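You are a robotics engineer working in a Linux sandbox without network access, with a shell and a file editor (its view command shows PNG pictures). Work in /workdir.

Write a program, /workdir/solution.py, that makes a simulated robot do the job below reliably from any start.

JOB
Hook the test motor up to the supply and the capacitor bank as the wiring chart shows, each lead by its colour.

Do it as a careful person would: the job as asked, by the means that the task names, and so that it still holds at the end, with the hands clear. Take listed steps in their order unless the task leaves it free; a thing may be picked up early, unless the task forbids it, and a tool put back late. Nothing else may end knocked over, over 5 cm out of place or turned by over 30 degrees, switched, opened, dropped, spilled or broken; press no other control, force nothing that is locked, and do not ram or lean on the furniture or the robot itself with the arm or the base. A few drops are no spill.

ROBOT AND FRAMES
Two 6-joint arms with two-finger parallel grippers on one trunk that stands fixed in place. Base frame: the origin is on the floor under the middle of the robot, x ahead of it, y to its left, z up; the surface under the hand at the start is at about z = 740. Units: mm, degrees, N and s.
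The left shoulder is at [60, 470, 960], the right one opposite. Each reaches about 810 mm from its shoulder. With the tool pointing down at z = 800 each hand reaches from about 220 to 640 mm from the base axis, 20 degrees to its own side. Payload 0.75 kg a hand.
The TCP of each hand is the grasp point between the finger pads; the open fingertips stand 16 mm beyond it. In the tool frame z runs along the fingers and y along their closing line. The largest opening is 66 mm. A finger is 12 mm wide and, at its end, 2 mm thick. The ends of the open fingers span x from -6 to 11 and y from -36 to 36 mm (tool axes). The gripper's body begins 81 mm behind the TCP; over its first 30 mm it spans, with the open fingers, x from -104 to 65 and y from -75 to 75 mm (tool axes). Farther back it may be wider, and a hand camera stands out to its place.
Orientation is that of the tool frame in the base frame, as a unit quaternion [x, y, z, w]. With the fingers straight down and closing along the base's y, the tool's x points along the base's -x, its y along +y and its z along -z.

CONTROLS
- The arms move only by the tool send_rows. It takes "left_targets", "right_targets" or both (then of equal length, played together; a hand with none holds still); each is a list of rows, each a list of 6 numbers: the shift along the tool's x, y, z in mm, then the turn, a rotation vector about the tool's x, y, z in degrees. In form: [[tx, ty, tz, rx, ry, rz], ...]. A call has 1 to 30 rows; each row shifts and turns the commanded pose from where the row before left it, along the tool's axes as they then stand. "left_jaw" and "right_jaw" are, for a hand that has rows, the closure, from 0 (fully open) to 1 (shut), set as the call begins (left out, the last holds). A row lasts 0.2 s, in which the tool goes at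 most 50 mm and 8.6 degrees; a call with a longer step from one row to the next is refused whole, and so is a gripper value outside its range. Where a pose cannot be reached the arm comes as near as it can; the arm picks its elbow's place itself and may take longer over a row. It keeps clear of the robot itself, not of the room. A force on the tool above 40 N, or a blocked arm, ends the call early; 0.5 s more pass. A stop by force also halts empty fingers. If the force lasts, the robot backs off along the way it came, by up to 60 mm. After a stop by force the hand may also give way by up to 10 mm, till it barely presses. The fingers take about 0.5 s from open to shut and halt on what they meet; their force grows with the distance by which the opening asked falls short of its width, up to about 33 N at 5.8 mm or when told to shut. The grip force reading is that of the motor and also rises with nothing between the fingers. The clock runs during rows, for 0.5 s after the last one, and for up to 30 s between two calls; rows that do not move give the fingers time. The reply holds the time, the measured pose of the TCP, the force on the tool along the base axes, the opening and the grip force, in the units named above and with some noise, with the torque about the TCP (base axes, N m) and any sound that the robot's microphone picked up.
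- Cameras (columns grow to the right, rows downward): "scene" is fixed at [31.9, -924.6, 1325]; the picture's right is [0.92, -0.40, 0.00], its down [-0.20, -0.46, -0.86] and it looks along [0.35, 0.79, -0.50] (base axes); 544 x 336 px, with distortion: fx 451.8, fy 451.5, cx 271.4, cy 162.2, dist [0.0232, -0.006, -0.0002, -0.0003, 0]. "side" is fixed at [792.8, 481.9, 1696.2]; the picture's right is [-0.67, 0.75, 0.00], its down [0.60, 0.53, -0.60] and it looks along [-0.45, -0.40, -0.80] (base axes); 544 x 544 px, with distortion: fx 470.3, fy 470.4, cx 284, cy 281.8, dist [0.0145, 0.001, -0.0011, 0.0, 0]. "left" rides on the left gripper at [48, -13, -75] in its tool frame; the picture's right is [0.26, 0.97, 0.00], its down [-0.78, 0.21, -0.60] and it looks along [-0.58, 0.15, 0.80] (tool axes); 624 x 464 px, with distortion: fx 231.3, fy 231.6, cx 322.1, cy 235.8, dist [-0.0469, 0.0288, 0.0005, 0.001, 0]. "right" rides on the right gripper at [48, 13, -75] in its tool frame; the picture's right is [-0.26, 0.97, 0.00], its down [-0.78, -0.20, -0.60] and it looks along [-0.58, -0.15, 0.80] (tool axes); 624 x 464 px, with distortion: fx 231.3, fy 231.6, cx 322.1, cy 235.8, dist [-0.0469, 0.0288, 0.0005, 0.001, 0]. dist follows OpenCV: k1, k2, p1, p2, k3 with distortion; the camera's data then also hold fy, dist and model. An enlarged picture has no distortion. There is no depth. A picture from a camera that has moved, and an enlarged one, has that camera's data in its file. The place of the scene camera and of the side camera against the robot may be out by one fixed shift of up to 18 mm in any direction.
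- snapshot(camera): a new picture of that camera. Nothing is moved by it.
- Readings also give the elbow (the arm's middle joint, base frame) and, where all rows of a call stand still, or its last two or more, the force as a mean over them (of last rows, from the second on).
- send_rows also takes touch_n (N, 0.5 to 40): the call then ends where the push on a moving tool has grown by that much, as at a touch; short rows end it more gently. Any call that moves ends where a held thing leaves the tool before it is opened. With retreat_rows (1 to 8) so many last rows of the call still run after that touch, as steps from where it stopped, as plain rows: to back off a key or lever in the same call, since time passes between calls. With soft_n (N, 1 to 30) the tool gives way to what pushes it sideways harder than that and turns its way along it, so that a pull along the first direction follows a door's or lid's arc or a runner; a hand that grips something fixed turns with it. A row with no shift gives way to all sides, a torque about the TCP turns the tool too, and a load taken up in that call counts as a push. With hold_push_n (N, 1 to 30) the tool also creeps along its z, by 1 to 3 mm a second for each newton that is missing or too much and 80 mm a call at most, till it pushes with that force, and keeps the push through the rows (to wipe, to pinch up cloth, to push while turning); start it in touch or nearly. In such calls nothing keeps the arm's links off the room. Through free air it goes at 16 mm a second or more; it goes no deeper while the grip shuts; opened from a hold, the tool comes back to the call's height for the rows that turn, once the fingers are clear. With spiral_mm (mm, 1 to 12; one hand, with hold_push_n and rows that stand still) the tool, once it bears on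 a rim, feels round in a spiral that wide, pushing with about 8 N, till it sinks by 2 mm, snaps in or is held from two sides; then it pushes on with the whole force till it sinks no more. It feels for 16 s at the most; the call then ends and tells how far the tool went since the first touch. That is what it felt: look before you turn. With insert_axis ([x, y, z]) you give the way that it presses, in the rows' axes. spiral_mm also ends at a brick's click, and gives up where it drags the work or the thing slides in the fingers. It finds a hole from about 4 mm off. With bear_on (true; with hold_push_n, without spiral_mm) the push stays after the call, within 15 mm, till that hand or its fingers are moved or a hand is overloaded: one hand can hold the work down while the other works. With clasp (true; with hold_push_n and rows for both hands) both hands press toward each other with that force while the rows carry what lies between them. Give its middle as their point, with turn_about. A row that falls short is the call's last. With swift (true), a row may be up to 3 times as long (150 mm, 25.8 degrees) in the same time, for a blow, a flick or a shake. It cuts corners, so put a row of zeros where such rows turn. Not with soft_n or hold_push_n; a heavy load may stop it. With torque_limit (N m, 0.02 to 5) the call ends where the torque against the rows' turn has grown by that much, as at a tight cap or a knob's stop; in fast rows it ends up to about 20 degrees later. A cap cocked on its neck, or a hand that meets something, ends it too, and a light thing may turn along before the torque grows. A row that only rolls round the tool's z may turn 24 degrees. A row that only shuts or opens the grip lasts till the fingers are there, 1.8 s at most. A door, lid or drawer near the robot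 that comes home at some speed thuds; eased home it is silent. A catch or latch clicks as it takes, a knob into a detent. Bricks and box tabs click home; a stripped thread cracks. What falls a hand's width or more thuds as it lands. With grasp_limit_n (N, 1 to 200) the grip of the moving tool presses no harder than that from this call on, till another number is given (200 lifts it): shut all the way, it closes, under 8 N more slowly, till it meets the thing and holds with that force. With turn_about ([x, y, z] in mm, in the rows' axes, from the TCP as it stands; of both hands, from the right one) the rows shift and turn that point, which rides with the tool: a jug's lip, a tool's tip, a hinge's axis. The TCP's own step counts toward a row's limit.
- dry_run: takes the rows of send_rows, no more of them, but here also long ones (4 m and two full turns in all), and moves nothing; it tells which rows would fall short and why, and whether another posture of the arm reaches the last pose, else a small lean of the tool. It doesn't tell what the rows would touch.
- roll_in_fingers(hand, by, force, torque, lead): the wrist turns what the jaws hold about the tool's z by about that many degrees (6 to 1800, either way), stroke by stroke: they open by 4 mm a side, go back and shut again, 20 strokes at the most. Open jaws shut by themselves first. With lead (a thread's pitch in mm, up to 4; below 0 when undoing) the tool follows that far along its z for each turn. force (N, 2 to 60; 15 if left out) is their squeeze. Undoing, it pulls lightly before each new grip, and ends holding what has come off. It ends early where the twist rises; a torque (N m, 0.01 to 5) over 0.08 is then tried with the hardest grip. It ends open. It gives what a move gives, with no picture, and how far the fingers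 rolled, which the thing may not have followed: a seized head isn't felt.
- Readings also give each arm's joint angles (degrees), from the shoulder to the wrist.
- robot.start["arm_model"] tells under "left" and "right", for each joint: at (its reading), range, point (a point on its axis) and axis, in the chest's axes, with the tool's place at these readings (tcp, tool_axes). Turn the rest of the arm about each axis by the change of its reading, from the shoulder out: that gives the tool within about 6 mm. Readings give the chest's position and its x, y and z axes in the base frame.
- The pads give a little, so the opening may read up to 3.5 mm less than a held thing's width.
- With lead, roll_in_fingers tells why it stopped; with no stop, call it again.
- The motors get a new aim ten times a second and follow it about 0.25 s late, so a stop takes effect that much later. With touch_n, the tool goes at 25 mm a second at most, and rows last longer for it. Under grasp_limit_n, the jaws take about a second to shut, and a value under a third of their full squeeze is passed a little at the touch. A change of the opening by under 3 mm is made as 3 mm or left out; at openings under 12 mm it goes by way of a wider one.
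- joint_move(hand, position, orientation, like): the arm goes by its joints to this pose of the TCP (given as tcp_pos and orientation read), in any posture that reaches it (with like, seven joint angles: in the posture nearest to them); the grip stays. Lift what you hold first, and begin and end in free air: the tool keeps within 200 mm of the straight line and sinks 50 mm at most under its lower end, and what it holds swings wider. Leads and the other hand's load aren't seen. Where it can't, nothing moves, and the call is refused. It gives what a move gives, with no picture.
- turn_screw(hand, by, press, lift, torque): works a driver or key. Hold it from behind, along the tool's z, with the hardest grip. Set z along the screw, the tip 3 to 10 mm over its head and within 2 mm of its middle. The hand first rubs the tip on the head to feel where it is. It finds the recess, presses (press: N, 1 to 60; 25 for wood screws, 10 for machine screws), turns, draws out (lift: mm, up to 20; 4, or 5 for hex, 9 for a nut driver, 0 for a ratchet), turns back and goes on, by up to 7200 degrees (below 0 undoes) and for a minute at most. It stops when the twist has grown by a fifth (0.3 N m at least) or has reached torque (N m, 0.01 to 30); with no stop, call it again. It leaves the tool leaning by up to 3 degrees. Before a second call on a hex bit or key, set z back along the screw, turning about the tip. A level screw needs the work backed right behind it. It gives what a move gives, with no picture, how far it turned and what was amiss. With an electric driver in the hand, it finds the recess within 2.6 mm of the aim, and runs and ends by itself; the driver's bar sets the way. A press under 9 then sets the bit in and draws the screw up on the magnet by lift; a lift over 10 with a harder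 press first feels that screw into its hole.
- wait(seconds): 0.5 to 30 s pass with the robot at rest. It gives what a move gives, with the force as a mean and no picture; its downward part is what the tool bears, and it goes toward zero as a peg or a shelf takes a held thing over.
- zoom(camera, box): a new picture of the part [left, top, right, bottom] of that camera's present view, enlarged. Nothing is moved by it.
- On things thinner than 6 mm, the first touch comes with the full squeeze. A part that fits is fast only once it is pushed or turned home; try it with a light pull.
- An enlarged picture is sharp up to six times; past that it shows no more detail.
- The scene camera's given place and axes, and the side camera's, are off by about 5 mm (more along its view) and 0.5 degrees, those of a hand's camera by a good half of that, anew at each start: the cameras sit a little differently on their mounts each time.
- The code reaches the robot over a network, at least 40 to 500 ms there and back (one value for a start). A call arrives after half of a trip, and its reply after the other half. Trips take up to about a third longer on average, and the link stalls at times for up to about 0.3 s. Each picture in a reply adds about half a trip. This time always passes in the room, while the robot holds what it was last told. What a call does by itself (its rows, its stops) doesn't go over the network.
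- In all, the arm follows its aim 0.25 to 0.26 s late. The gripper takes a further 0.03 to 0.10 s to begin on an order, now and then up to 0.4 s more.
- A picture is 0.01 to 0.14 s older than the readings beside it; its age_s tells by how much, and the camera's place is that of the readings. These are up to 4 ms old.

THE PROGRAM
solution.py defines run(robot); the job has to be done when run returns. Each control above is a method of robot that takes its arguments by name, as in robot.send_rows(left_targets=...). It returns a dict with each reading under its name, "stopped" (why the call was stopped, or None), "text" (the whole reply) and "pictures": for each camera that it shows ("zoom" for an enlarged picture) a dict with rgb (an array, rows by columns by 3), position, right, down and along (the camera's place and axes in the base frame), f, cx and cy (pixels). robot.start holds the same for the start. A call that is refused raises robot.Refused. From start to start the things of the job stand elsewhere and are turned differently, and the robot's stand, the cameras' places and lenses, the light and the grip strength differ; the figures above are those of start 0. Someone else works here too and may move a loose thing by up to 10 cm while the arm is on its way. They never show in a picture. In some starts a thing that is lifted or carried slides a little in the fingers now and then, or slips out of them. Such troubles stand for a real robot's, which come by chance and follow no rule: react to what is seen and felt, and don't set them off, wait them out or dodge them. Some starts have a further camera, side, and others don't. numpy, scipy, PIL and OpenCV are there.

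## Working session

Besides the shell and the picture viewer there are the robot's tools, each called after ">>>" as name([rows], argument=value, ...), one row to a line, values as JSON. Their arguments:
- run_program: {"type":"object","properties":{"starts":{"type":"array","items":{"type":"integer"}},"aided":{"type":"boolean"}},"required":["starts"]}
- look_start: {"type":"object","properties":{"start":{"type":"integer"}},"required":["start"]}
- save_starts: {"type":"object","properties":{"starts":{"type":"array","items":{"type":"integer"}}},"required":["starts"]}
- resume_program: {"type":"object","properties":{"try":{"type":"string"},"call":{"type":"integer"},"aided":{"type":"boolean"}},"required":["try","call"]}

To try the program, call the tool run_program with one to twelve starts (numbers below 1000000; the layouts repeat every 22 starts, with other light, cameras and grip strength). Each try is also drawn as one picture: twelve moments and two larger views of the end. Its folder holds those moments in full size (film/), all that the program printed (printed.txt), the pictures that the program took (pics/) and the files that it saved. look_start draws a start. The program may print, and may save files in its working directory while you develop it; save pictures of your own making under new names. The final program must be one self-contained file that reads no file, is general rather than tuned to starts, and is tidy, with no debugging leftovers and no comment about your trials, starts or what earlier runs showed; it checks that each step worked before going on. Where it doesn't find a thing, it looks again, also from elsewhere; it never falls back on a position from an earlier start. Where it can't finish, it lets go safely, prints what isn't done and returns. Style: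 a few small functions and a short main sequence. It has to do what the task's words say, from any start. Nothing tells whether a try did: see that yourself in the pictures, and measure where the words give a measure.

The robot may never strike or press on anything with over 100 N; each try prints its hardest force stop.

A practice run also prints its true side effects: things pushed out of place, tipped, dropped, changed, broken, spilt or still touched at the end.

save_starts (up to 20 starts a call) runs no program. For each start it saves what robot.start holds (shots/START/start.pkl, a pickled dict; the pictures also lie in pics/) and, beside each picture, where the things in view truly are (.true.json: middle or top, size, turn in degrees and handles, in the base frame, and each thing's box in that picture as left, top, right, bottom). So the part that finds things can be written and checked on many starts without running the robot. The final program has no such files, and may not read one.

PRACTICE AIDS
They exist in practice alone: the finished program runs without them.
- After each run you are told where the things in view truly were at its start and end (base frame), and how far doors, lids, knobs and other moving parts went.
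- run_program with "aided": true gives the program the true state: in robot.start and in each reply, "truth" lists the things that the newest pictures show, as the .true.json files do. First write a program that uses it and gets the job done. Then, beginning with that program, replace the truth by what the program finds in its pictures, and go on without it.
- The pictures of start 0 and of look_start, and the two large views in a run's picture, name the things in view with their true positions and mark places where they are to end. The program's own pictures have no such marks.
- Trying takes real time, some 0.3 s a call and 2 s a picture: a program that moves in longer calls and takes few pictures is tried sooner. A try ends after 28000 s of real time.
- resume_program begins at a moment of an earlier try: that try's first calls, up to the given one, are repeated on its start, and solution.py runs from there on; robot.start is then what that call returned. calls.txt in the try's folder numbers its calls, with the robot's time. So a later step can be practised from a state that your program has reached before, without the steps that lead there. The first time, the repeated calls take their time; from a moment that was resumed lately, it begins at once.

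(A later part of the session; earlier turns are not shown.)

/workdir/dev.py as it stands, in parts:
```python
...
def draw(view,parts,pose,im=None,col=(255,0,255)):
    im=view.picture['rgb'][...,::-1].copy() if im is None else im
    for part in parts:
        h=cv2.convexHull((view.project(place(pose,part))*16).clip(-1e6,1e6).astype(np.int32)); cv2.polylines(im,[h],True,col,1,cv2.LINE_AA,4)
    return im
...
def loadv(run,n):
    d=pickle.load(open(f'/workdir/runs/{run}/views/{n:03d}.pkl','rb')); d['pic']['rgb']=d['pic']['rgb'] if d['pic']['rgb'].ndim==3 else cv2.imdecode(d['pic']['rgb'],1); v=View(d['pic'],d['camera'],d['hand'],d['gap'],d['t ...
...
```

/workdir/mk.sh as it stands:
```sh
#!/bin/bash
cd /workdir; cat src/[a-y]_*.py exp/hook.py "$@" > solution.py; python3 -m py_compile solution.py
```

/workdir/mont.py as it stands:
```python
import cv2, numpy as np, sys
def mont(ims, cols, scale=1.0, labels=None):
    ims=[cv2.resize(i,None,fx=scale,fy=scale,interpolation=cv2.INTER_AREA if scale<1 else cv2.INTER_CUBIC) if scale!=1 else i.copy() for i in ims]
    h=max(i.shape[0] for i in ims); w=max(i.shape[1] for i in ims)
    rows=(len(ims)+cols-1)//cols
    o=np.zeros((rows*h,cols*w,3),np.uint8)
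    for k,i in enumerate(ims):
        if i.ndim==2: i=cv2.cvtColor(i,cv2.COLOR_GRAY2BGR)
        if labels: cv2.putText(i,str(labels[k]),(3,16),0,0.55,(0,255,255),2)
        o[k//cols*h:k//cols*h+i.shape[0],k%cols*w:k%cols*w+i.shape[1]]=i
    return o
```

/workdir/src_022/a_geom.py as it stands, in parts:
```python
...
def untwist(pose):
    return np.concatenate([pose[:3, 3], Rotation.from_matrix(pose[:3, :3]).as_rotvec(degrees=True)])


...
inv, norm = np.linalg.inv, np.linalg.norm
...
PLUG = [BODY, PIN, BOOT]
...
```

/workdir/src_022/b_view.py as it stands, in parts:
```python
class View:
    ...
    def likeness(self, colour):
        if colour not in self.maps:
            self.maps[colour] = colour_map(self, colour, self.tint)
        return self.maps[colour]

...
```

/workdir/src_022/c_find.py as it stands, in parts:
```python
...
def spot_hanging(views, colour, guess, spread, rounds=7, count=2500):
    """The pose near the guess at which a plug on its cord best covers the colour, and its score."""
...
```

```bash
cd /workdir && cat src/i_act.py; cat exp/e10.py
```

```text
def touch_down(arm, pose):
    """Lowers the hand to a pose, and on till the fingertips rest lightly on what is under them."""
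    for depth in (1.5, 4, 6):
        goal = arm.toward(shift(-depth * UP) @ pose)
        drive({arm: arm.commands([goal])}, speed=30)
        if arm.pose[2, 3] > pose[2, 3] - depth + 1.5:
            break
    log('  down', untwist(inv(pose) @ arm.pose), (arm.pose - pose)[2, 3], arm.force)
    drive({arm: [arm.joints - SAG + np.sign(goal - arm.joints) * SLACK]}, speed=30)


def close_on(arm, grip):
    """Shuts the fingers; tells whether they have a plug by two of its faces, and nothing else."""
    arm.grip(0)
    log('  gap', arm.gap)
    if not 10.5 < arm.gap < 13.5:
        return False
    arm.held = arm.meant = inv(grip)
    return True


def fit_held(view, colour, meant):
    """The pose of a plug that may have slid between the fingers, or has clearly tipped, and how well it shows."""
    edge, fits = plug_edge("bluish" if colour == "blue" else colour), []
    starts = [(0, x, z) for x, z in product((0, -4, 4), (0, -5, 5))] + list(product((30, 45, 60, -40), (0,), (0, -5, 5)))
    for tilt, x, z in starts:
        guess = meant @ shift(0, 0, -3) @ turn("y", tilt) @ shift(0, 0, 3)
        pose, shares = fit_shape([view], PLUG, guess, (2.5, 1.5, 4, 1.5, 5, 1.5), edge, (3, 1.5, 0.8, 0.5, 0.3), guess @ shift(x, 0, z))
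        fits.append((pose, shares @ (1, 0.6, 0.5) - 0.25 * (tilt != 0)))
    return max(fits, key=lambda fit: fit[1])


def measure_held(arm, colour):
    """Sees where the plug is between the fingers, and whether it is still held firmly; tells whether it showed well."""
    if not 10 < arm.gap < 14:
        arm.firm = False
        raise Setback(f"the plug has slipped, the fingers are {arm.gap} mm apart")
    view = arm.look(place(arm.pose @ arm.held, (0, 0, 4)), 64)
    if colour != "black":
        view.hidden[:] = 0
    pose, quality = fit_held(view, colour, view.hand @ arm.meant)
    x, _, z, _, tilt, _ = untwist(inv(view.hand @ arm.meant) @ pose)
    log('  held', view.n, untwist(inv(view.hand @ arm.meant) @ pose), quality, arm.gap)
    if quality < 0.7:
        return False
    arm.held, arm.firm = inv(view.hand) @ pose, arm.firm and x > -7 and abs(z) < 8 and abs(tilt) < 22
    return True


def let_go(arm, gap=25):
    """Opens the fingers a little and draws them back along their length."""
    arm.grip(gap)
    arm.move(*(arm.toward(arm.pose @ shift(0, 0, -way)) for way in (20, 45, 70, 95)), speed=80)


def hover(hand, height):
    """A hand's pose raised within the plane between its fingers."""
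    way = UP - hand[2, 1] * hand[:3, 1]
    return shift(height * way / way[2]) @ hand


def pick(bench, colour, way):
    """Takes a lying plug, looking again on the way down, and lifts it a little."""
    arm, plug, grip = way.arm, way.plug, hand_on_plug(*way.grip)
    send_home(bench, bench.other(arm))
    arm.grip(OPENING)
    travel(bench, arm, arm.toward(hover(plug @ grip, 40), way.posture))
    arm.settle(hover(plug @ grip, 40), within=3, tries=1)
    for width, height in ((90, 14), (64, 6)):
        views = [loose_view(bench, arm, plug[:3, 3], width)]
        spots = spot_lying(views, colour, plug[:3, 3], 40, [plug[2, 3] - 6.5])
        spots = [s for s in spots if norm((s[1] - plug)[:3, 3]) < 12 and s[1][:3, 2] @ plug[:3, 2] > 0.7]
        score, middle = (spots[0][0], spots[0][1][:3, 3]) if spots else (0.7, plug[:3, 3])
        seen = measure_lying(views, colour, score, frame(plug[:3, :3], middle), (1.5, 3, 3, 6, 4, 8))
        log('  hover', views[0].n, None if seen is None else untwist(inv(way.plug) @ seen))
        if seen is None:
            raise Setback("the plug is not where it was")
        plug = levelled(seen)
        arm.settle(hover(plug @ grip, height), within=height / 4)
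    touch_down(arm, plug @ grip)
    for _ in range(2):
        if close_on(arm, hand_on_plug(way.grip[0])):
            arm.move(arm.displaced(arm.joints, 45 * UP), speed=80)
            arm.firm = way.grip[0] >= 28
            if arm.firm and not measure_held(arm, colour):
                arm.firm = False
            return
        arm.grip(OPENING)
        arm.move(arm.displaced(arm.joints, 4.5 * UP), speed=30)
    raise Setback("the fingers did not close on the plug alone")


def roll_over(arm, position, posture):
    """Rolls the hand as it is to be in a posture, with the fingers down so that the cord stays clear of the gripper."""
    arm.move(*straight_path(arm, upright(arm, arm.joints, position)), upright(arm, posture, position), speed=150)
    side_view('rolled')


def lift_clear(bench, arm, lead):
    """Lifts a lead by its plug till it hangs free, circling once so that it sheds any lead that lay on it."""
    top = raised_posture(bench, arm, lead)
    spot = np.array([max(arm.pose[0, 3] - 50, 260), arm.pose[1, 3], bench.table + lead.hang + 65])
    roll_over(arm, spot - 230 * UP, top)
    circle = [arm.displaced(top, spot + point - arm.forward(top)[:3, 3]) for point in [0, *ring(60, 0, 8) * (-1, 1, 1), 0]]
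    arm.move(*straight_path(arm, circle[0]), speed=130)
    side_view('lifted')
    arm.move(*circle[1:], arm.displaced(circle[0], 110 * UP), speed=200)
    side_view('circled')


# Where the hand stands (back, away from the robot, up), how much it looks at, and how far the plug may then be off.
CATCH_VIEWS = [((112, 38, 124), 230, None), ((112, -22, 124), 230, (25, 25, 35)), ((55, -15, 70), 130, (6, 4, 5)),
               ((32, 0, 38), 90, (3, 2, 2))]


def catch(arm, colour, position):
    """Takes a plug that hangs about at a position, looking at it on the way in."""
    plug, views = hanging(arm, position), []
    for (back, ahead, up), width, doubt in CATCH_VIEWS:
        arm.move(arm.toward(plug @ shift(back, ahead * arm.side, -up) @ CATCH), speed=100)
        views.append(arm.look(plug[:3, 3], width))
        if doubt:
            seen, quality = measure_hanging(views[-3:], colour, plug, doubt)
            if quality < 1.1:
                raise Setback("the hanging plug is not in sight")
            plug = hanging(arm, seen[:3, 3])
    turned = untwist(inv(plug) @ seen)[3:]
    plug = plug @ twist((0, 0, 0, *(turned - turned.clip(-4, 4)).clip(-18, 18)))
    arm.move(arm.toward(plug @ shift(14, 0, -12) @ CATCH), speed=80)
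    arm.settle(plug @ CATCH, within=1.2, speed=50, tries=3)
    log('  catch', untwist(inv(plug @ CATCH) @ arm.pose), arm.joints)
    if not close_on(arm, CATCH):
        let_go(arm, 36)
        raise Setback("the fingers did not close on the hanging plug")
    arm.firm = True


def change_places(bench, lead, giver, taker):
    """Raises the plug that one hand holds while the other brings its plug down under it and lets it hang."""
    meeting = meeting_place(bench, giver, lead)
    middle = meeting + (0, -80 * giver.side, 30)
    move({giver: straight_path(giver, giver.displaced(giver.joints, middle - giver.pose[:3, 3])),
          taker: straight_path(taker, facing_posture(taker, middle + leeway(taker, lead, 30, 260, 40)))}, 150)
    top = raised_posture(bench, giver, lead)
    roll_over(giver, middle + leeway(giver, lead, 20, 10, 200), top)
    move({giver: straight_path(giver, top), taker: straight_path(taker, facing_posture(taker, meeting + 35 * UP))}, 120)
    side_view('changed')
    let_go(taker, 36)


def hand_over(bench, lead, giver):
    """Raises a lead by the plug that one hand holds, has the other take the lower plug afresh, and comes down again."""
    taker, meeting = bench.other(giver), meeting_place(bench, giver, lead)
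    if taker.held is not None:
        change_places(bench, lead, giver, taker)
    else:
        if giver.pose[2, 3] < meeting[2] + lead.hang - 120:
            send_home(bench, taker)
            lift_clear(bench, giver, lead)
        giver.move(*straight_path(giver, raised_posture(bench, giver, lead)), speed=150)
        taker.grip(36)
    travel(bench, taker, facing_posture(taker, meeting + (38, 112 * taker.side, 139)))
    giver.read(giver.robot.wait(seconds=3))
    if giver.gap < 2:
        raise Setback("the lead has slipped out of the fingers")
    catch(taker, lead.colour, meeting + 15 * UP)
    caught = (taker.pose @ taker.held)[:3, 3]
    lead.hang = (giver.pose @ giver.held)[2, 3] - caught[2]
    log('  hang', lead.hang, caught - meeting)
    aside = giver.solve(shift(caught + leeway(giver, lead, 110, 250, 70)) @ hand_pose(180, -45))
    roll_over(giver, caught + leeway(giver, lead, 60, 200, 220), aside)
    giver.move(*straight_path(giver, aside), speed=150)
    side_view('aside')
    for arm in (taker, giver):
        if arm.firm:
            measure_held(arm, lead.colour)


def can_plug(bench, arm, socket):
    return arm.firm and plugging_way(bench, arm, socket, arm.held)[0] > -35


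def waiting_posture(bench, arm, lead, other_socket):
    """Where a hand keeps its plug while the other works at its socket: aside and behind, with the cord slack."""
    spot = place(bench.panel, SOCKETS[other_socket] + 125 * UP) + leeway(arm, lead, 45, 285, 0)
    return arm.displaced(arm.joints, spot - arm.pose[:3, 3])


def carry_over(bench, arm, lead, socket):
    """Brings a held plug over its socket, so that the slack of its cord falls to the rear; gives its yaw."""
    other = bench.other(arm)
    score, q, yaw = plugging_way(bench, arm, socket, arm.held)
    log('  carry', socket, arm.joints, q, yaw, score)
    if other.held is None:
        hand = arm.forward(q)
        behind = shift(hand[:3, 3] + (45, 0, 110)) @ turn("y", 25) @ frame(hand[:3, :3])
        arm.move(*straight_path(arm, arm.toward(behind, q)), arm.displaced(q, 65 * UP), speed=120)
    else:
        move({arm: straight_path(arm, arm.displaced(q, 100 * UP)),
              other: straight_path(other, waiting_posture(bench, other, lead, socket))}, 150)
    side_view('carried')
    return yaw


def sight_socket(bench, arm, socket, yaw):
    """A plug's pose in a socket as the hand's camera has it from close by."""
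    view = loose_view(bench, arm)
    if arm.held is not None:
        view.hide(PLUG, [view.hand @ arm.held])
    panel, shares = fit_shape([view], SOCKET_RINGS, bench.panel, (2, 2, 2, 0.7, 0.7, 0.7), dark_edge, (2.5, 1.5, 0.7))
    goal = panel @ inv(bench.panel) @ seated(bench, socket, yaw)
    log('  aim', view.n, (goal - seated(bench, socket, yaw))[:3, 3], untwist(inv(bench.panel) @ panel)[3:], (shares > 0.6).sum(), shares[list(SOCKETS).index(socket)])
    return goal


def aim_at(bench, arm, colour, socket, yaw, offset, sliding):
    """Brings the pin just over the mouth of its socket; gives the plug's pose when home.

    The pin stands off by offset (mm) toward the camera, and by what it will slide under a push of sliding (N).
    """
    goal, seen = seated(bench, socket, yaw), False
    for height in (24, 9):
        arm.settle(goal @ shift(0, 0, 14 - height), arm.held @ shift(0, 0, 28), within=height / 5, tries=3)
        seen |= measure_held(arm, colour)
        if not arm.firm:
            break
        goal = sight_socket(bench, arm, socket, yaw)
    if not (seen and arm.firm):
        arm.firm = False
        raise Setback("the plug does not sit well between the fingers")
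    tip = arm.held @ shift(0, 0, 28)
    upstream = shift(-sliding * arm.give(tip) * (1, 1, 0))
    log('  upstream', goal[:3, :3].T @ upstream[:3, 3])
    arm.settle(upstream @ goal @ shift(offset, 0, 11), tip, within=1.0, speed=30, tries=3)
    return goal


def pin_in(arm, goal):
    """Where the tip of the pin is from the mouth of its socket; it is 14 mm deep when the plug is home."""
    return place(inv(goal) @ arm.pose @ arm.held, (0, 0, 28)) - (0, 0, 14)


def feel_in(arm, goal):
    """Feels round for the hole with the pin; tells whether it has sunk in where the hole is."""
    log('  over', pin_in(arm, goal), arm.reply['clock'])
    with suppress(Setback):
        send({arm: np.zeros((3, 6))}, hold_push_n=9, spiral_mm=7, insert_axis=(-arm.pose[2, :3]).tolist())
    x, y, depth = pin_in(arm, goal)
    log('  felt', pin_in(arm, goal), arm.force, arm.reply['clock'], arm.heard)
    return depth > 4.5 and np.hypot((x + 1.7) / 4, (y - 0.2) / 2.5) < 1


# The force (N) of each push, and how the hand is rocked about the pin for it (degrees about x and y).
PUSHES = [(14, 0, 0), (20, 0, 0), (25, 0, 0), (29, 0, 0), (32, 0, 0), (33, 0, 4), (33, 0, -4), (34, 2, 0), (34, -2, 0), (35.5, 0, 0)]


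def press_home(arm, goal):
    """Feels the pin into the socket and pushes straight down till it snaps in; tells whether it did."""
    arm.heard, point, aim = "", arm.held @ shift(0, 0, 22), arm.pose @ arm.held
    for force, *rocking in PUSHES if feel_in(arm, goal) else []:
        if "snap" in arm.heard or norm(pin_in(arm, goal)[:2]) > 7:
            break
        arm.bear(-force * UP, aim @ twist((0, 0, 0, *rocking, 0)), point)
        log('  press', force, pin_in(arm, goal), arm.force, arm.heard)
    for force in (8, 2, 0):
        if arm.force[2] > force:
            arm.bear(-force * UP, aim, point)
    log('  unload', pin_in(arm, goal), arm.force, arm.heard)
    return arm.heard.rfind("snap") > arm.heard.rfind("pop")


def draw_out(arm, goal):
    """Pulls the held plug straight up, ever harder, and lifts it; tells whether its pin has left the socket."""
    aim = arm.pose @ arm.held
    for force in (6, 12, 17, 21, 24, 27, 0, 20, 25, 30, 0):
        if pin_in(arm, goal)[2] < -2:
            break
        if force and pin_in(arm, goal)[2] > 3:
            arm.bear(force * UP, aim, arm.held)
        else:
            with suppress(Setback):
                arm.move(arm.displaced(arm.joints, 28 * UP), speed=50)
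        log('  pull', force, pin_in(arm, goal), arm.force, arm.gap, arm.heard)
    return pin_in(arm, goal)[2] < -2 and arm.gap > 9


def plug_in(bench, arm, lead, socket):
    """Seats the plug that an arm holds, and takes the hand away."""
    yaw = carry_over(bench, arm, lead, socket)
    for offset, sliding in ((-1.4, 2.5), (-3.2, 1), (0.4, 3.5), (-1.4, 0)):  # the distance from the camera is least sure
        goal = aim_at(bench, arm, lead.colour, socket, yaw, offset, sliding)
        home = press_home(arm, goal)
        if home or not draw_out(arm, goal):
            bench.filled[socket] = yaw
            bench.unsure |= set() if home else {socket}
            log(' seated', socket, home)
            let_go(arm)
            side_view('released')
            return send_home(bench, arm)
    arm.firm = False
    raise Setback("the plug does not go in")


def unplug(bench, arm, socket):
    """Draws a plug out of its socket again."""
    yaw = bench.filled[socket]
    arm.grip(26)
    hand = seated(bench, socket, yaw) @ CATCH
    travel(bench, arm, arm.toward(hand @ shift(0, 0, -60), arm.solve(hand)))
    goal = sight_socket(bench, arm, socket, yaw)
    for way in (22, 0):
        arm.settle(goal @ CATCH @ shift(0, 0, -way), within=1.5, speed=50, tries=3)
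    bench.unsure.add(socket)
    arm.grip(0)
    log('  gap', arm.gap)
    arm.held = arm.meant = inv(CATCH)
    if arm.gap > 9 and not draw_out(arm, goal):
        let_go(arm)
        raise Setback("the plug does not come out")
    del bench.filled[socket]
    bench.unsure.remove(socket)
    arm.move(arm.displaced(arm.joints, 45 * UP), speed=80)
    if arm.gap < 9:
        raise Setback("the plug is no longer in its socket")
    arm.firm = arm.gap < 13.5
def stroke(arm, goal, side):
    tip, mouth = arm.held @ shift(0, 0, 28), goal @ shift(0, 0, 14)
    out = turn("z", azimuth(arm.pose[:3, 3] - arm.pose[:3, 2] * arm.reach - arm.shoulder))[:3, :3]
    at = lambda: out.T @ (arm.pose @ tip - mouth)[:3, 3]
    P=[]
    for ahead, up in ((-10, 8), (-7, 4.5), (-4.5, 2)):
        arm.move(arm.toward(shift(out @ (ahead, side, up)) @ mouth, point=tip), speed=60); P.append(at())
    end = arm.toward(shift(out @ (0.5, side, -4.5)) @ mouth, point=tip)
    drive({arm: arm.commands([end])}, speed=10); P.append(at()); f=out.T@arm.force
    ok=False
    if pin_in(arm, goal)[2] > 2.0:
        drive({arm: [arm.command + arm.toward(shift(-4*UP) @ arm.pose) - arm.joints]}, speed=10); P.append(at())
        ok=P[-2][2]-P[-1][2]>1.2
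    log(' st',side,*P,'F',f,'IN'*int(ok))
    return ok
def run(robot):
    bench=restore(robot,'/workdir/runs/022_start25/cp_194.pkl'); lead=bench.leads[0]; L,R=bench.arms['left'],bench.arms['right']
    for arm,socket in ((L,'Z1'),(L,'TH'),(R,'PE'),(R,'20 uF'),(R,'COM')):
        yaw=carry_over(bench,arm,lead,socket)
        for rep in range(2):
            goal=seated(bench,socket,yaw)
            for height in (24,10):
                arm.settle(goal @ shift(0, 0, 14 - height), arm.held @ shift(0, 0, 28), within=height / 3, tries=2)
                measure_held(arm,lead.colour); goal=sight_socket(bench,arm,socket,yaw)
            goal=goal@shift(-1.8,0,0); t=arm.reply['clock']
            for side in (0,1.2,-1.2,2.4,-2.4,0.6,-0.6):
                if stroke(arm,goal,side): break
            log(' took',arm.reply['clock']-t)
            draw_out(arm,goal)
        arm.move(arm.displaced(arm.joints,80*UP))
```

```bash
cd /workdir && ./mk.sh && cat ins.sh brief.sh t34.py ov.py dev.py && ./ins.sh 022_48 150 330 | cut -c1-220 | head -70
```

```text
#!/bin/bash
# ins.sh RUN_START from_call to_call
awk -v a=$2 -v b=$3 '/^CHECKPOINT/{c=$(NF-4)} c>=a&&c<b' /workdir/runs/${1/_/_start}/log.txt | grep -v "^  \.\.\|hanging\|lying\|!! stopped send_rows it sank" | sed 's/  */ /g; s/\[ /[/g; s/\. / /g; s/\.\]/]/g; s/heard://g' | cut -c1-130
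#!/bin/bash
grep -v "^  over\|^  enter\|^  press\|^  unload\|^  aim\|^  down\|^  sight\|^    lying\|^  \.\.\|^  carry\|^  held\|^    hanging\|^  felt\|^  gap\|^  pull\|^  hover [0-9]* \[" /workdir/runs/${1/_/_start}/log.txt | sed 's/array//g; s/  */ /g; s/\[ /[/g; s/\. /  /g; s/\.,/,/g; s/\.\]/]/g; s/CHECKPOINT/CP/; s/(the readings.*//; s/the force on the tool passed its limit/force/' | cut -c1-150
from dev import *
import sys
ims=[]
for a in sys.argv[1:]:
    if '_' in a: run=a.replace('_','_start'); continue
    n=int(a); v=loadv(run,n); im=v.picture['rgb'][...,::-1].copy(); pl=v.d['loc'].get('plug')
    if pl is not None: im=draw(v,PLUG,pl,im)
    cv2.putText(im,run[9:]+':'+str(n),(5,25),0,0.9,(0,255,0),2); ims.append(cv2.resize(im,(312,232),interpolation=cv2.INTER_AREA))
cv2.imwrite('v/a.png',mont(ims,4))
import cv2,glob,sys
from mont import mont
ims=[]; w=420; cols=3
for a in sys.argv[1:]:
    if a.startswith('w='): w=int(a[2:]); continue
    if a.startswith('cols='): cols=int(a[5:]); continue
    if '_' in a: r=a.replace('_','_start'); continue
    fs=sorted(glob.glob(f'runs/{r}/over/*'))
    f=fs[-1] if a=='end' else min(fs,key=lambda f:abs(int(f.split('/')[-1][:4])-int(a)))
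    ims.append((f,r))
out=[]
for f,r in ims:
    im=cv2.resize(cv2.imread(f),(w,int(w*.8)),interpolation=cv2.INTER_AREA); cv2.putText(im,r[9:]+':'+f.split('/')[-1][:-4],(3,14),0,.5,(0,255,255),1); out.append(im)
cv2.imwrite('v/a.png',mont(out,cols))
import glob,pickle,json,time,sys
exec(''.join(open(f).read() for f in sorted(glob.glob('/workdir/src/[a-y]_*.py'))))
from mont import mont
log=print
np.set_printoptions(precision=2,suppress=True,linewidth=200)
def draw(view,parts,pose,im=None,col=(255,0,255)):
    im=view.picture['rgb'][...,::-1].copy() if im is None else im
    for part in parts:
        h=cv2.convexHull((view.project(place(pose,part))*16).clip(-1e6,1e6).astype(np.int32)); cv2.polylines(im,[h],True,col,1,cv2.LINE_AA,4)
    return im
def crop(view,im,point,mm=40,out=260):
    u=view.project(np.array(point)); s=out/(2*mm*view.pixels_per_mm(np.array(point)))
    return cv2.warpAffine(im,np.array([[s,0,out/2-s*u[0]],[0,s,out/2-s*u[1]]]),(out,out))
def loadv(run,n):
    d=pickle.load(open(f'/workdir/runs/{run}/views/{n:03d}.pkl','rb')); d['pic']['rgb']=d['pic']['rgb'] if d['pic']['rgb'].ndim==3 else cv2.imdecode(d['pic']['rgb'],1); v=View(d['pic'],d['camera'],d['hand'],d['gap'],d['tint']); v.d=d; v.n=n; return v
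def rpics(run,pat='*'): return [cv2.imread(f) for f in sorted(glob.glob(f'/workdir/runs/{run}/pics/{pat}.png')) if '/000_' not in f]
CHECKPOINT red call 150 clock 263.8 view 49
 carry 230 V [34 22.9 95.9 -44.8 38.1 62 ] [54.1 39.3 96.3 -85.8 38.2 119.3] 0 0.0
 held 49 [-1.5 0.9 0.7 -0.3 -2.3 -1.4] 1.27 11.9
 aim 50 [-0.2 -0.6 0.6] [0 -0.4 0.1] 5 1.0
 held 51 [-1.6 0.9 0.7 0.1 -0.7 -0.4] 1.24 11.9
 aim 52 [-0.4 -0.8 0.5] [0 -0.5 0 ] 6 1.0
 upstream [1.7 1.6 -0 ]
 over [-0.1 2 -2.4] 275.9
 !! stopped send_rows it sank and bears again, or is held from two sides; the com press_home
 felt [-2.5 0.6 9.2] [-0.1 0.9 6.6] 279.2 
 press 14 [-2.4 0.6 9.3] [0.7 -0.1 8.3] 
 press 20 [-1.4 1 15 ] [3.6 -3.1 15.4]  snap
 unload [-1.3 1 14.8] [0.1 0.1 0.1]  snap
 seated 230 V True
CHECKPOINT black call 172 clock 298.4 view 53
 plugs [(array([159., -333., -41]), 17, 3, np.float32(0.0)), (array([170., -376., -41]), 17, 1, np.float32(0.0))]
 plan 0.0 right (35, 0, 0) [1.3 50.3 77.9 26.5 22.6 141.8]
 hover 62 [-2 -0.1 0.4 -1.2 -1.6 0.5]
 hover 63 [-2.3 -0.8 0.6 -1.1 -0.9 3.1]
 down [0.6 -0 -0.6 0.2 0 -0.1] 0.84 [-9.1 0.1 6 ]
 gap 11.9
 held 64 [-0.6 0.4 -0.3 0.5 -0.9 -0.9] 1.55 11.9
CHECKPOINT black call 197 clock 329.6 view 65
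CHECKPOINT black call 216 clock 376.0 view 67
CHECKPOINT black call 228 clock 392.4 view 69
CHECKPOINT black call 240 clock 408.8 view 71
CHECKPOINT black call 252 clock 425.4 view 73
CHECKPOINT black call 264 clock 442.0 view 75
CHECKPOINT black call 276 clock 458.6 view 77
CHECKPOINT black call 288 clock 475.1 view 79
CHECKPOINT blue call 307 clock 513.7 view 81
 plugs [(array([124., 477., -41]), -15, -4, np.float32(0.13)), (array([109., 434., -41]), -16, -3, np.float32(0.08))]
 plan -4.0 left (35, 0, -12) [3.2 41.5 97.9 63 19.1 108.5]
 hover 85 [0.2 1.4 0.5 -4.1 -1.3 -12.1]
 hover 86 [0.8 1.3 0.6 -4.3 -2.2 -13.7]
 down [0.6 -1.7 1.2 0.2 0.3 -0.1] -0.97 [-6 0.9 6.7]
 gap 11.9
 held 87 [-1.7 1 -0.9 -1 0.4 -1 ] 1.33 11.9
CHECKPOINT blue call 329 clock 549.1 view 88
 catch [0 0 0.4 -0 0.2 -0.6] [48.1 33.3 81.1 57 37 -77.7]
 gap 11.9
 hang 453.24 [7.9 8.8 4.6]
 held 92 [-0.6 0.5 -0.4 1 0.6 1.1] 1.33 11.9
 held 93 [-2.4 1.1 -1.1 -0.5 1 -2 ] 1.47 11.9
```

```bash
cd /workdir && python3 t34.py 022_48 65 66 67 68 69 70 71 72 && cp v/a.png v/b.png && ls runs/022_start48/over | sed -n 12,30p && python3 ov.py 022_48 200 203 205 215 227 305 w=440 cols=3
```

```text
0200_rolled.jpg
0202_lifted.jpg
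0204_circled.jpg
0213_setback.jpg
0225_setback.jpg
0237_setback.jpg
0249_setback.jpg
0261_setback.jpg
0273_setback.jpg
0285_setback.jpg
0297_setback.jpg
0300_black.jpg
0332_rolled.jpg
0334_lifted.jpg
0336_circled.jpg
0355_rolled.jpg
0357_aside.jpg
0362_carried.jpg
0378_released.jpg
```

View /workdir/v/b.png

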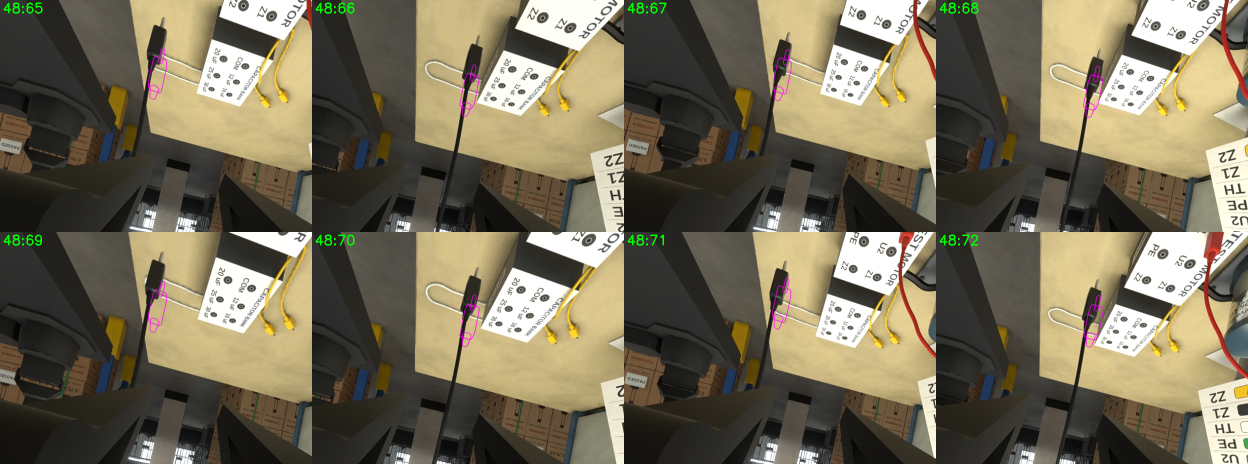

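View /workdir/v/a.png

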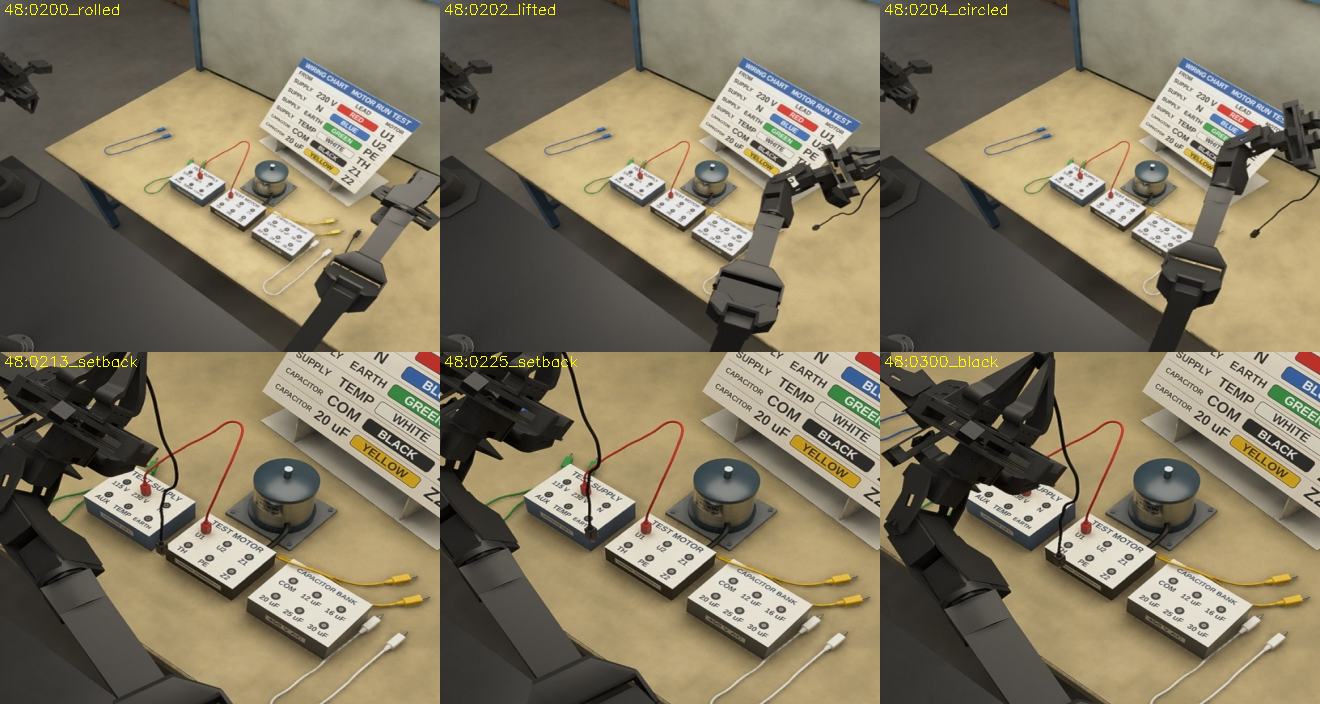

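```bash
cd /workdir && grep "hanging" runs/022_start48/log.txt | head -24 | cut -c1-200; cat > t53.py <<'E'
from dev import *
log=lambda *a:None
run='022_start48'; ims=[]
for a,b in ((65,66),(69,70)):
    vs=[loadv(run,a),loadv(run,b)]; g=vs[1].d['loc']['plug']
    rough,score=spot_hanging(vs,'dark',g,(25,25,35,8,8)); print(untwist(inv(g)@rough),score)
    for v in vs:
        ims.append(draw(v,PLUG,rough)); ims.append(np.uint8(255*np.dstack([v.likeness('dark')]*3)))
cv2.imwrite('v/a.png',mont([cv2.resize(i,(312,232),interpolation=cv2.INTER_AREA) for i in ims],4))
E
python3 t53.py
```

```text
    hanging [39, 40] [385.3  23.6 943.5] [-3.6  1.6 12.2  2.4 -1.9  1. ] score 1.46 [0.9 0.9 0.8]
    hanging [39, 40, 41] [385.3  24.4 943.9] [-0.7 -0.1 -0.4  2.5 -0.6  5. ] score 1.46 [0.8 0.9 0.6]
    hanging [40, 41, 42] [385.   23.2 944.8] [ 1.2  0.3 -0.9  2.6 -1.7  6.8] score 1.45 [0.8 0.7 0.6]
    hanging [65, 66] [ 411.2  -64.9 1022. ] [-14.9  24.3 -86.3   1.    2.   24.4] score 0.5 [0.1 0.1 0.5]
 setback the hanging plug is not in sight
    hanging [67, 68] [383.4 -16.9 999. ] [  3.1  -3.5 -43.3   0.7   2.8  -1.7] score 0.54 [0.  0.9 0.3]
 setback the hanging plug is not in sight
    hanging [69, 70] [380.6 -69.  975.7] [ 11.   -6.3 -45.    0.8   4.1   4.5] score 0.48 [0.  0.9 0.4]
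 setback the hanging plug is not in sight
    hanging [71, 72] [ 405.4    0.7 1030.2] [  0.7  18.5 -94.5  -4.3   0.  -41.2] score 0.47 [0.3 0.1 0.1]
 setback the hanging plug is not in sight
    hanging [73, 74] [ 412.6  -76.8 1055.2] [-16.8  25.7 -84.5 -10.3   1.8 -19.7] score 0.51 [0.1 0.2 0.2]
 setback the hanging plug is not in sight
    hanging [75, 76] [382.4 -46.6 980.1] [  3.4  -4.6 -44.4   2.   -6.   -6.5] score 0.53 [0.  0.9 0.3]
 setback the hanging plug is not in sight
    hanging [77, 78] [381.4 -16.4 999. ] [  3.6  -5.6 -43.3   3.6   2.   46.5] score 0.52 [0.  1.  0.3]
 setback the hanging plug is not in sight
    hanging [79, 80] [382.1 -70.5 975.2] [  9.5  -4.8 -44.5  -2.7   6.6 -50.8] score 0.44 [0.  0.9 0.4]
 setback the hanging plug is not in sight
    hanging [88, 89] [395.3  59.7 923.3] [-9.7 -8.4 12.4  2.9 -3.9  5.2] score 1.34 [0.6 0.9 0.8]
    hanging [88, 89, 90] [395.1  60.8 923.2] [-1.   0.2  0.2  3.1 -3.3  5.8] score 1.37 [0.6 0.7 0.7]
    hanging [89, 90, 91] [394.5  58.6 925.5] [ 2.1  0.6 -2.3  3.3 -4.   8.1] score 1.37 [0.6 0.6 0.6]
    hanging [108, 109] [364.6 -21.2 927.1] [ 28.8 -22.4   8.6  11.7  -0.9   3.4] score 1.34 [0.9 0.5 0.7]
    hanging [108, 109, 110] [364.5 -21.7 926.5] [-0.5 -0.1  0.5 11.7 -0.9  1.8] score 1.33 [0.9 0.7 0.7]
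[-18.94  24.53 -87.1   -0.16  -0.46   0.  ] 0.500118347886655
[  9.79  -5.91 -47.55   0.72  -1.47   0.  ] 0.47670806735156124
```

View /workdir/v/a.png

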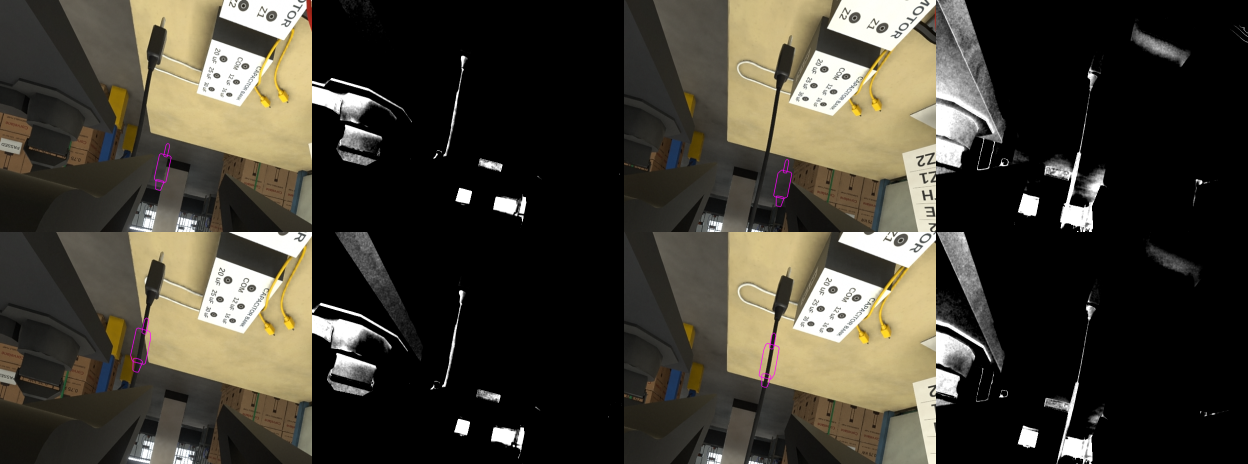

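```bash
cd /workdir && cat > t54.py <<'E'
from dev import *
log=lambda *a:None
run='022_start48'
for n,px in ((65,(314,90)),(66,(322,125)),(70,(322,125))):
    v=loadv(run,n); t=v.tint
    red, blue = v.tones[..., 0] - t[0], v.tones[..., 1] - t[1]
    bench = (np.abs(red) < 0.06) & (np.abs(blue) < 0.1)
    print(n,'tint',t,'bench share',bench.mean(),'ref',np.median(v.tones[...,2][bench]), np.percentile(v.tones[...,2][bench],[10,50,90]))
    x,y=px; print(v.picture['rgb'][y,x], (v.tones[y-3:y+4,x-3:x+4]-t).reshape(-1,3).mean(0))
    print(v.picture['rgb'][y,x-30:x+30:4].tolist())
E
python3 t54.py; ls runs/022_start48/views | wc -l; cat t46.py t49.py | head -60
```

```text
65 tint [ 0.02 -0.23  5.45] bench share 0.25119667450453476 ref 3.9531631 [3.23 3.95 4.59]
[39 36 29] [ 0.04  0.   -1.77]
[[206, 187, 132], [208, 188, 132], [206, 187, 132], [113, 102, 72], [37, 35, 28], [38, 35, 28], [37, 34, 27], [37, 34, 27], [37, 34, 27], [38, 35, 27], [48, 45, 38], [133, 123, 98], [210, 191, 139], [211, 193, 139], [215, 194, 139]]
66 tint [ 0.02 -0.23  5.45] bench share 0.22465639346097863 ref 4.2576146 [3.63 4.26 4.83]
[38 36 29] [ 0.04  0.01 -1.74]
[[204, 185, 131], [205, 185, 131], [205, 186, 132], [212, 193, 140], [42, 37, 24], [36, 34, 28], [37, 35, 28], [38, 35, 28], [40, 37, 30], [40, 36, 30], [39, 37, 29], [97, 87, 63], [146, 129, 89], [134, 119, 82], [117, 104, 71]]
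70 tint [ 0.02 -0.23  5.45] bench share 0.21599624902026648 ref 4.178953 [3.61 4.18 4.87]
[43 40 33] [ 0.04  0.03 -1.65]
[[202, 183, 132], [204, 189, 145], [252, 245, 217], [68, 64, 53], [38, 36, 32], [44, 42, 33], [43, 40, 34], [43, 40, 33], [43, 40, 33], [45, 42, 35], [67, 59, 39], [164, 149, 103], [156, 141, 98], [143, 127, 89], [129, 116, 80]]
337
from dev import *
ims=[]
for a in sys.argv[2:]:
    if '_' in a: run=a.replace('_','_start'); continue
    v=loadv(run,int(a)); im=v.picture['rgb'][...,::-1].copy(); cv2.putText(im,run[9:]+':'+a,(5,25),0,0.9,(0,255,0),2)
    ims+=[cv2.resize(im,(312,232),interpolation=cv2.INTER_AREA),cv2.resize(cv2.cvtColor(np.uint8(v.likeness(sys.argv[1])*255),cv2.COLOR_GRAY2BGR),(312,232),interpolation=cv2.INTER_AREA)]
cv2.imwrite('v/a.png',mont(ims,4))
from dev import *
log=lambda *a:None
sets={'black':[('26',[51]),('26',[52,53]),('26',[54,55]),('26',[56]),('28',[127,128]),('28',[129,130,131]),('33',[187,188,189]),('66',[50]),('66',[52,53,54])],
'white':[('26',[89]),('26',[89,90,91]),('26',[96,97,98]),('28',[153]),('28',[153,154,155]),('33',[229]),('33',[229,230,231]),('66',[92,93,94]),('66',[111,112,113])]}
ims=[]
for c,tones in (('black',('colourless','dark')),('white',('colourless','white'))):
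  for tone in tones:
    for s,ns in sets[c]:
        vs=[loadv('021_start'+s,n) for n in ns]; g=vs[0].d['loc']['plug']
        rough,score=spot_hanging(vs,tone,g,(12,20,20,8,8))
        edge=plug_edge('black' if tone=='dark' else tone)
        fits=[fit_shape(vs,PLUG,rough@turn('z',y),(3,3,3,5,5,15),edge,(3,1.8,1,.5,.3)) for y in(0,-30,30)]
        p,sh=max(fits,key=lambda f:f[1]@(1,.2,.3)); v=vs[-1]
        im=crop(v,draw(v,PLUG,p),p[:3,3],42,140); cv2.putText(im,'%.2f %.2f'%(score,score+sh@(.6,.15,.25)),(1,12),0,.45,(0,255,0),1); ims.append(im)
cv2.imwrite('v/a.png',mont(ims,9))
```

```bash
cd /workdir && ./brief.sh 022_25 | awk '/CP yellow/{f=1} f' | head -60; echo ======; ./brief.sh 022_37 | awk '/CP green/{f=1} f' | head -120
```

```text
CP yellow call 478 clock 969.5 view 115
 plugs [(([108, -369, -41]), 25, -4, np.float32(0.01)), (([95, -334, -41]), 20, -1, np.float32(0.01))]
 plan 0.0 right (35, 0, 0) [-7.7 31.1 121.3 96.5 20.1 50.8]
 hover 124 None
 setback the plug is not where it was
CP yellow call 500 clock 1005.9 view 125
 plugs [(([95, -334, -41]), 20, 1, np.float32(0.0)), (([107, -370, -41]), 24, 4, np.float32(0.0))]
 plan 0.0 right (35, 0, 0) [-7.4 30.9 121.8 99.3 19.3 49.6]
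 hover 134 None
 setback the plug is not where it was
CP yellow call 521 clock 1032.7 view 135
 plugs [(([95, -334, -41]), 20, 1, np.float32(0.0))]
 plan -2.67 right (35, 8, 0) [-2.7 29.9 124.4 105.2 19.3 44.3]
 hover 144 None
 setback the plug is not where it was
CP yellow call 542 clock 1059.3 view 145
 plugs [(([95, -334, -41]), 20, 2, np.float32(0.0)), (([108, -370, -41]), 25, -2, np.float32(0.0))]
 plan -7.32 right (35, -8, 0) [2.8 28.9 127  150.6 13.4 17.4]
 hover 154 None
 setback the plug is not where it was
CP yellow call 563 clock 1087.4 view 155
 plugs [(([95, -334, -41]), 19, 5, np.float32(0.0))]
 plan -2.41 right (35, 0, 0) [0.1 29.2 126.1 126.3 15.6 33  ]
 hover 164 None
 setback the plug is not where it was
CP yellow call 584 clock 1115.5 view 165
 plugs [(([95, -334, -41]), 19, 3, np.float32(0.0))]
 plan -4.0 right (35, 0, 12) [-5.7 30.6 122.9 94  25.2 66.1]
CP yellow call 611 clock 1152.2 view 177
 catch [1.3 -0.9 0.2 0.1 0.2 0.4] [60.8 21.4 101.7 68.5 22.5 -86.1]
 hang 455.34 [-8.4 -1.7 3.2]
CP yellow call 643 clock 1229.2 view 183
 upstream [2.3 1.3 0  ]
 !! stopped send_rows it sank and bears again, or is held from two sides; the com press_home
 seated Z2 True
CP yellow call 670 clock 1284.6 view 187
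 upstream [1.3 -1.4 0  ]
 !! stopped send_rows it sank and bears again, or is held from two sides; the com press_home
 seated 20 uF True
CP green call 693 clock 1326.7 view 191
 plugs [(([144, 249, -41]), 8, -6, np.float32(0.0))]
 plan -18.0 left (15, 0, 0) [37.8 53.2 65  -14.7 52.8 -127.9]
CP green call 710 clock 1354.4 view 196
 catch [0.7 -0.6 0.1 0.1 0.2 0.3] [61.6 21.8 97.1 52.7 27.8 -73.2]
 hang 451.54 [-13.5 9.5 11.5]
CP green call 739 clock 1419.5 view 201
 catch [0.9 -0.4 0.6 0  0  -0.1] [62.1 16.9 111.2 86.8 17  -114.7]
 hang 453.12 [-19.1 23.3 -1.8]
CP green call 769 clock 1486.4 view 207
 upstream [0.8 -1.7 0  ]
 !! stopped send_rows it sank and bears again, or is held from two sides; the com press_home
 seated PE True
CP green call 795 clock 1537.5 view 211
 upstream [1.7 1.5 0  ]
 !! stopped send_rows it sank and bears again, or is held from two sides; the com press_home
 seated EARTH True
CP white call 814 clock 1581.7 view 215
 plugs []
 plugs []
 plugs []
======
CP green call 647 clock 1252.2 view 158
 plugs [(([74, 169, -41]), -26, -1, np.float32(0.0))]
 plan -24.1 left (28, 0, -26) [23.4 40.8 98  68.8 24.3 126  ]
 setback the fingers did not close on the plug alone
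CP green call 676 clock 1300.4 view 163
 plugs [(([72, 168, -41]), -26, -1, np.float32(0.0)), (([158, 239, -41]), 22, 0, np.float32(0.0))]
 plan -24.1 left (28, 0, -26) [23.6 40.7 98.4 69.2 24  125.9]
 setback the fingers did not close on the plug alone
CP green call 707 clock 1343.6 view 170
 plugs [(([70, 165, -41]), -28, -4, np.float32(0.0)), (([158, 239, -41]), 21, 3, np.float32(0.0))]
 plan -30.06 left (0, 0, -26) [23.2 54  65  30.9 64  161.5]
CP green call 734 clock 1380.4 view 179
 catch [-0.6 -0.2 -0.2 -0.1 -0  -0.2] [53.5 38.4 70  65.2 40  -71.8]
 setback the fingers did not close on the hanging plug
CP green call 764 clock 1442.7 view 183
 setback the lead cannot be raised
CP green call 768 clock 1446.5 view 183
 setback the lead cannot be raised
CP green call 772 clock 1450.4 view 183
 catch [-0.1 -0.9 -0.2 0.1 0.1 0  ] [51.4 30.7 84.2 79.7 37.5 -88.6]
 hang 413.1 [12.1 43.8 47.8]
CP green call 795 clock 1491.0 view 188
 catch [-0.6 0.5 0.7 0.1 -0  0.2] [53.1 27.2 95.6 70.8 31.1 -116.4]
 hang 432.38 [-11  4.7 -15.7]
CP green call 825 clock 1555.4 view 194
 setback the hanging plug is not in sight
CP green call 843 clock 1593.7 view 196
 setback the hanging plug is not in sight
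CP green call 855 clock 1611.0 view 198
 setback the hanging plug is not in sight
 inspect 200 {'115 V': np.float64(1.0), '230 V': np.float64(0.5), 'N': np.float64(0.6), 'AUX': np.float64(1.0), 'TEMP': np.float64(0.6), 'EARTH': np.f
 inspect 201 {'115 V': np.float64(0.0), '230 V': np.float64(0.0), 'N': np.float64(0.0), 'AUX': np.float64(0.0), 'TEMP': np.float64(0.0), 'EARTH': np.f
CP green call 881 clock 1673.4 view 202
 plugs [(([-142, 189, -41]), -32, -6, np.float32(0.01)), (([-196, 124, -41]), -38, 1, np.float32(0.11))]
 plan -22.94 left (0, 0, 0) [48.9 26.8 117.3 2.3 33.6 -163.1]
CP green call 906 clock 1713.4 view 211
 setback the lead cannot be raised
CP green call 911 clock 1719.0 view 211
 catch [0.1 0.5 0  0  -0.1 0.1] [47.9 19.5 94.7 64.1 50.1 -97.5]
 hang 411.38 [-29  -43.3 22.5]
CP green call 941 clock 1777.1 view 216
 catch [2.1 -0.3 1.3 0.3 0.3 -0.2] [50.1 28.2 83  61  45.6 -73.4]
 hang 411.47 [0.1 5  3.8]
CP green call 972 clock 1840.7 view 222
 setback the plug does not sit well between the fingers
CP green call 985 clock 1856.2 view 226
 catch [0.9 0.2 0.4 -0.2 0  0  ] [49.1 36.2 86.4 84.5 50.8 -114.6]
 setback the fingers did not close on the hanging plug
CP green call 1014 clock 1912.4 view 230
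 catch [0.7 -0.3 0.1 -0  -0.1 0.1] [54.9 22.3 104.1 103.2 24.6 -108.8]
 hang 416.87 [-14.1 30.8 -3.1]
CP green call 1038 clock 1955.6 view 236
 setback the plug does not sit well between the fingers
CP green call 1051 clock 1973.7 view 240
 catch [0.4 -0.5 -0  0  0.2 -0.1] [54.4 34.8 86.9 87.1 34.4 -88.5]
 hang 416.89 [-12  24.6 1.7]
CP green call 1081 clock 2037.8 view 246
 setback the plug does not sit well between the fingers
CP green call 1096 clock 2056.8 view 250
 catch [2.3 -0.9 0.7 0.3 0.1 0.2] [42.2 34.5 92.1 81.7 61.9 -108  ]
 setback the fingers did not close on the hanging plug
CP green call 1125 clock 2114.1 view 254
 catch [-0.4 -0.2 -0.4 0.2 0  0.4] [56  24.9 90.3 54.9 28.7 -46  ]
 hang 425.94 [-12  10.7 -6.6]
CP green call 1148 clock 2155.2 view 260
 setback the plug does not sit well between the fingers
CP green call 1157 clock 2168.8 view 261
 catch [-0.8 0.8 -0.1 0.1 -0.1 -0.1] [55.6 27.5 91.5 61.8 27  -54.5]
 hang 426.78 [-8.5 20.6 2.8]
CP green call 1187 clock 2232.9 view 267
 upstream [1.2 -1.8 -0  ]
 !! stopped send_rows it sank and bears again, or is held from two sides; the com press_home
 setback the plug does not sit well between the fingers
 inspect 272 {'115 V': np.float64(1.0), '230 V': np.float64(0.5), 'N': np.float64(0.6), 'AUX': np.float64(1.0), 'TEMP': np.float64(0.6), 'EARTH': np.f
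 inspect 273 {'115 V': np.float64(0.0), '230 V': np.float64(0.0), 'N': np.float64(0.0), 'AUX': np.float64(0.0), 'TEMP': np.float64(0.0), 'EARTH': np.f
CP green call 1226 clock 2325.8 view 274
 plugs [(([-114, -23, -41]), -154, -8, np.float32(0.01))]
 plan -26.38 left (-20, 0, 12) [68.1 49.6 73.3 -25.4 47.9 112.9]
 hover 285 None
 setback the plug is not where it was
CP green call 1253 clock 2367.1 view 286
 plugs [(([-115, -23, -41]), -155, -3, np.float32(0.01))]
 plan -26.38 right (-20, 0, 12) [66.1 46.4 80.6 -28.5 50.4 58.7]
CP green call 1281 clock 2410.8 view 297
 catch [-0.8 -0.3 0.2 -0  0.1 -0.1] [58.6 22.3 103.3 92.5 15.3 -89.2]
 hang 422.42 [-20.7 27.8 7  ]
CP green call 1311 clock 2473.9 view 302
 catch [0.1 -1  0.1 0.2 0  0  ] [50.8 39.9 73.6 68.4 51.8 -93.3]
 hang 425.13 [-8.9 19.8 6.9]
CP green call 1341 clock 2538.7 view 308
 upstream [1.3 -1.9 -0  ]
 !! stopped send_rows it sank and bears again, or is held from two sides; the com press_home
 upstream [0.5 -0.8 -0  ]
 !! stopped send_rows force at 40 N (the reading move
 !! stopped send_rows force at 40 N (the reading move
 !! stopped send_rows force at 40 N (the reading move
 !! stopped send_rows force at 40 N (the reading move
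 !! stopped send_rows force at 40 N (the reading move
 upstream [1.8 -2.6 -0  ]
 upstream [0  0  0]
 setback the plug does not go in
CP green call 1419 clock 2707.6 view 324
 catch [0.3 0.5 -0.3 -0.1 0.2 -0  ] [44.5 24.1 101.4 77.6 45.2 -89.1]
 hang 425.8 [-2.5 1.5 -0.1]
CP green call 1448 clock 2771.7 view 330
 upstream [1.3 -1.9 -0  ]
 !! stopped send_rows it sank and bears again, or is held from two sides; the com press_home
 seated PE True
CP green call 1470 clock 2810.9 view 334
 upstream [1  1.7 -0  ]
 !! stopped send_rows it sank and bears again, or is held from two sides; the com press_home
 seated EARTH True
 inspect 338 {'115 V': np.float64(1.0), '230 V': np.float64(0.5), 'N': np.float64(0.4), 'AUX': np.float64(1.0), 'TEMP': np.float64(0.6), 'EARTH': np.f
 inspect 339 {'115 V': np.float64(0.0), '230 V': np.float64(0.0), 'N': np.float64(0.0), 'AUX': np.float64(0.0), 'TEMP': np.float64(0.0), 'EARTH': np.f
```

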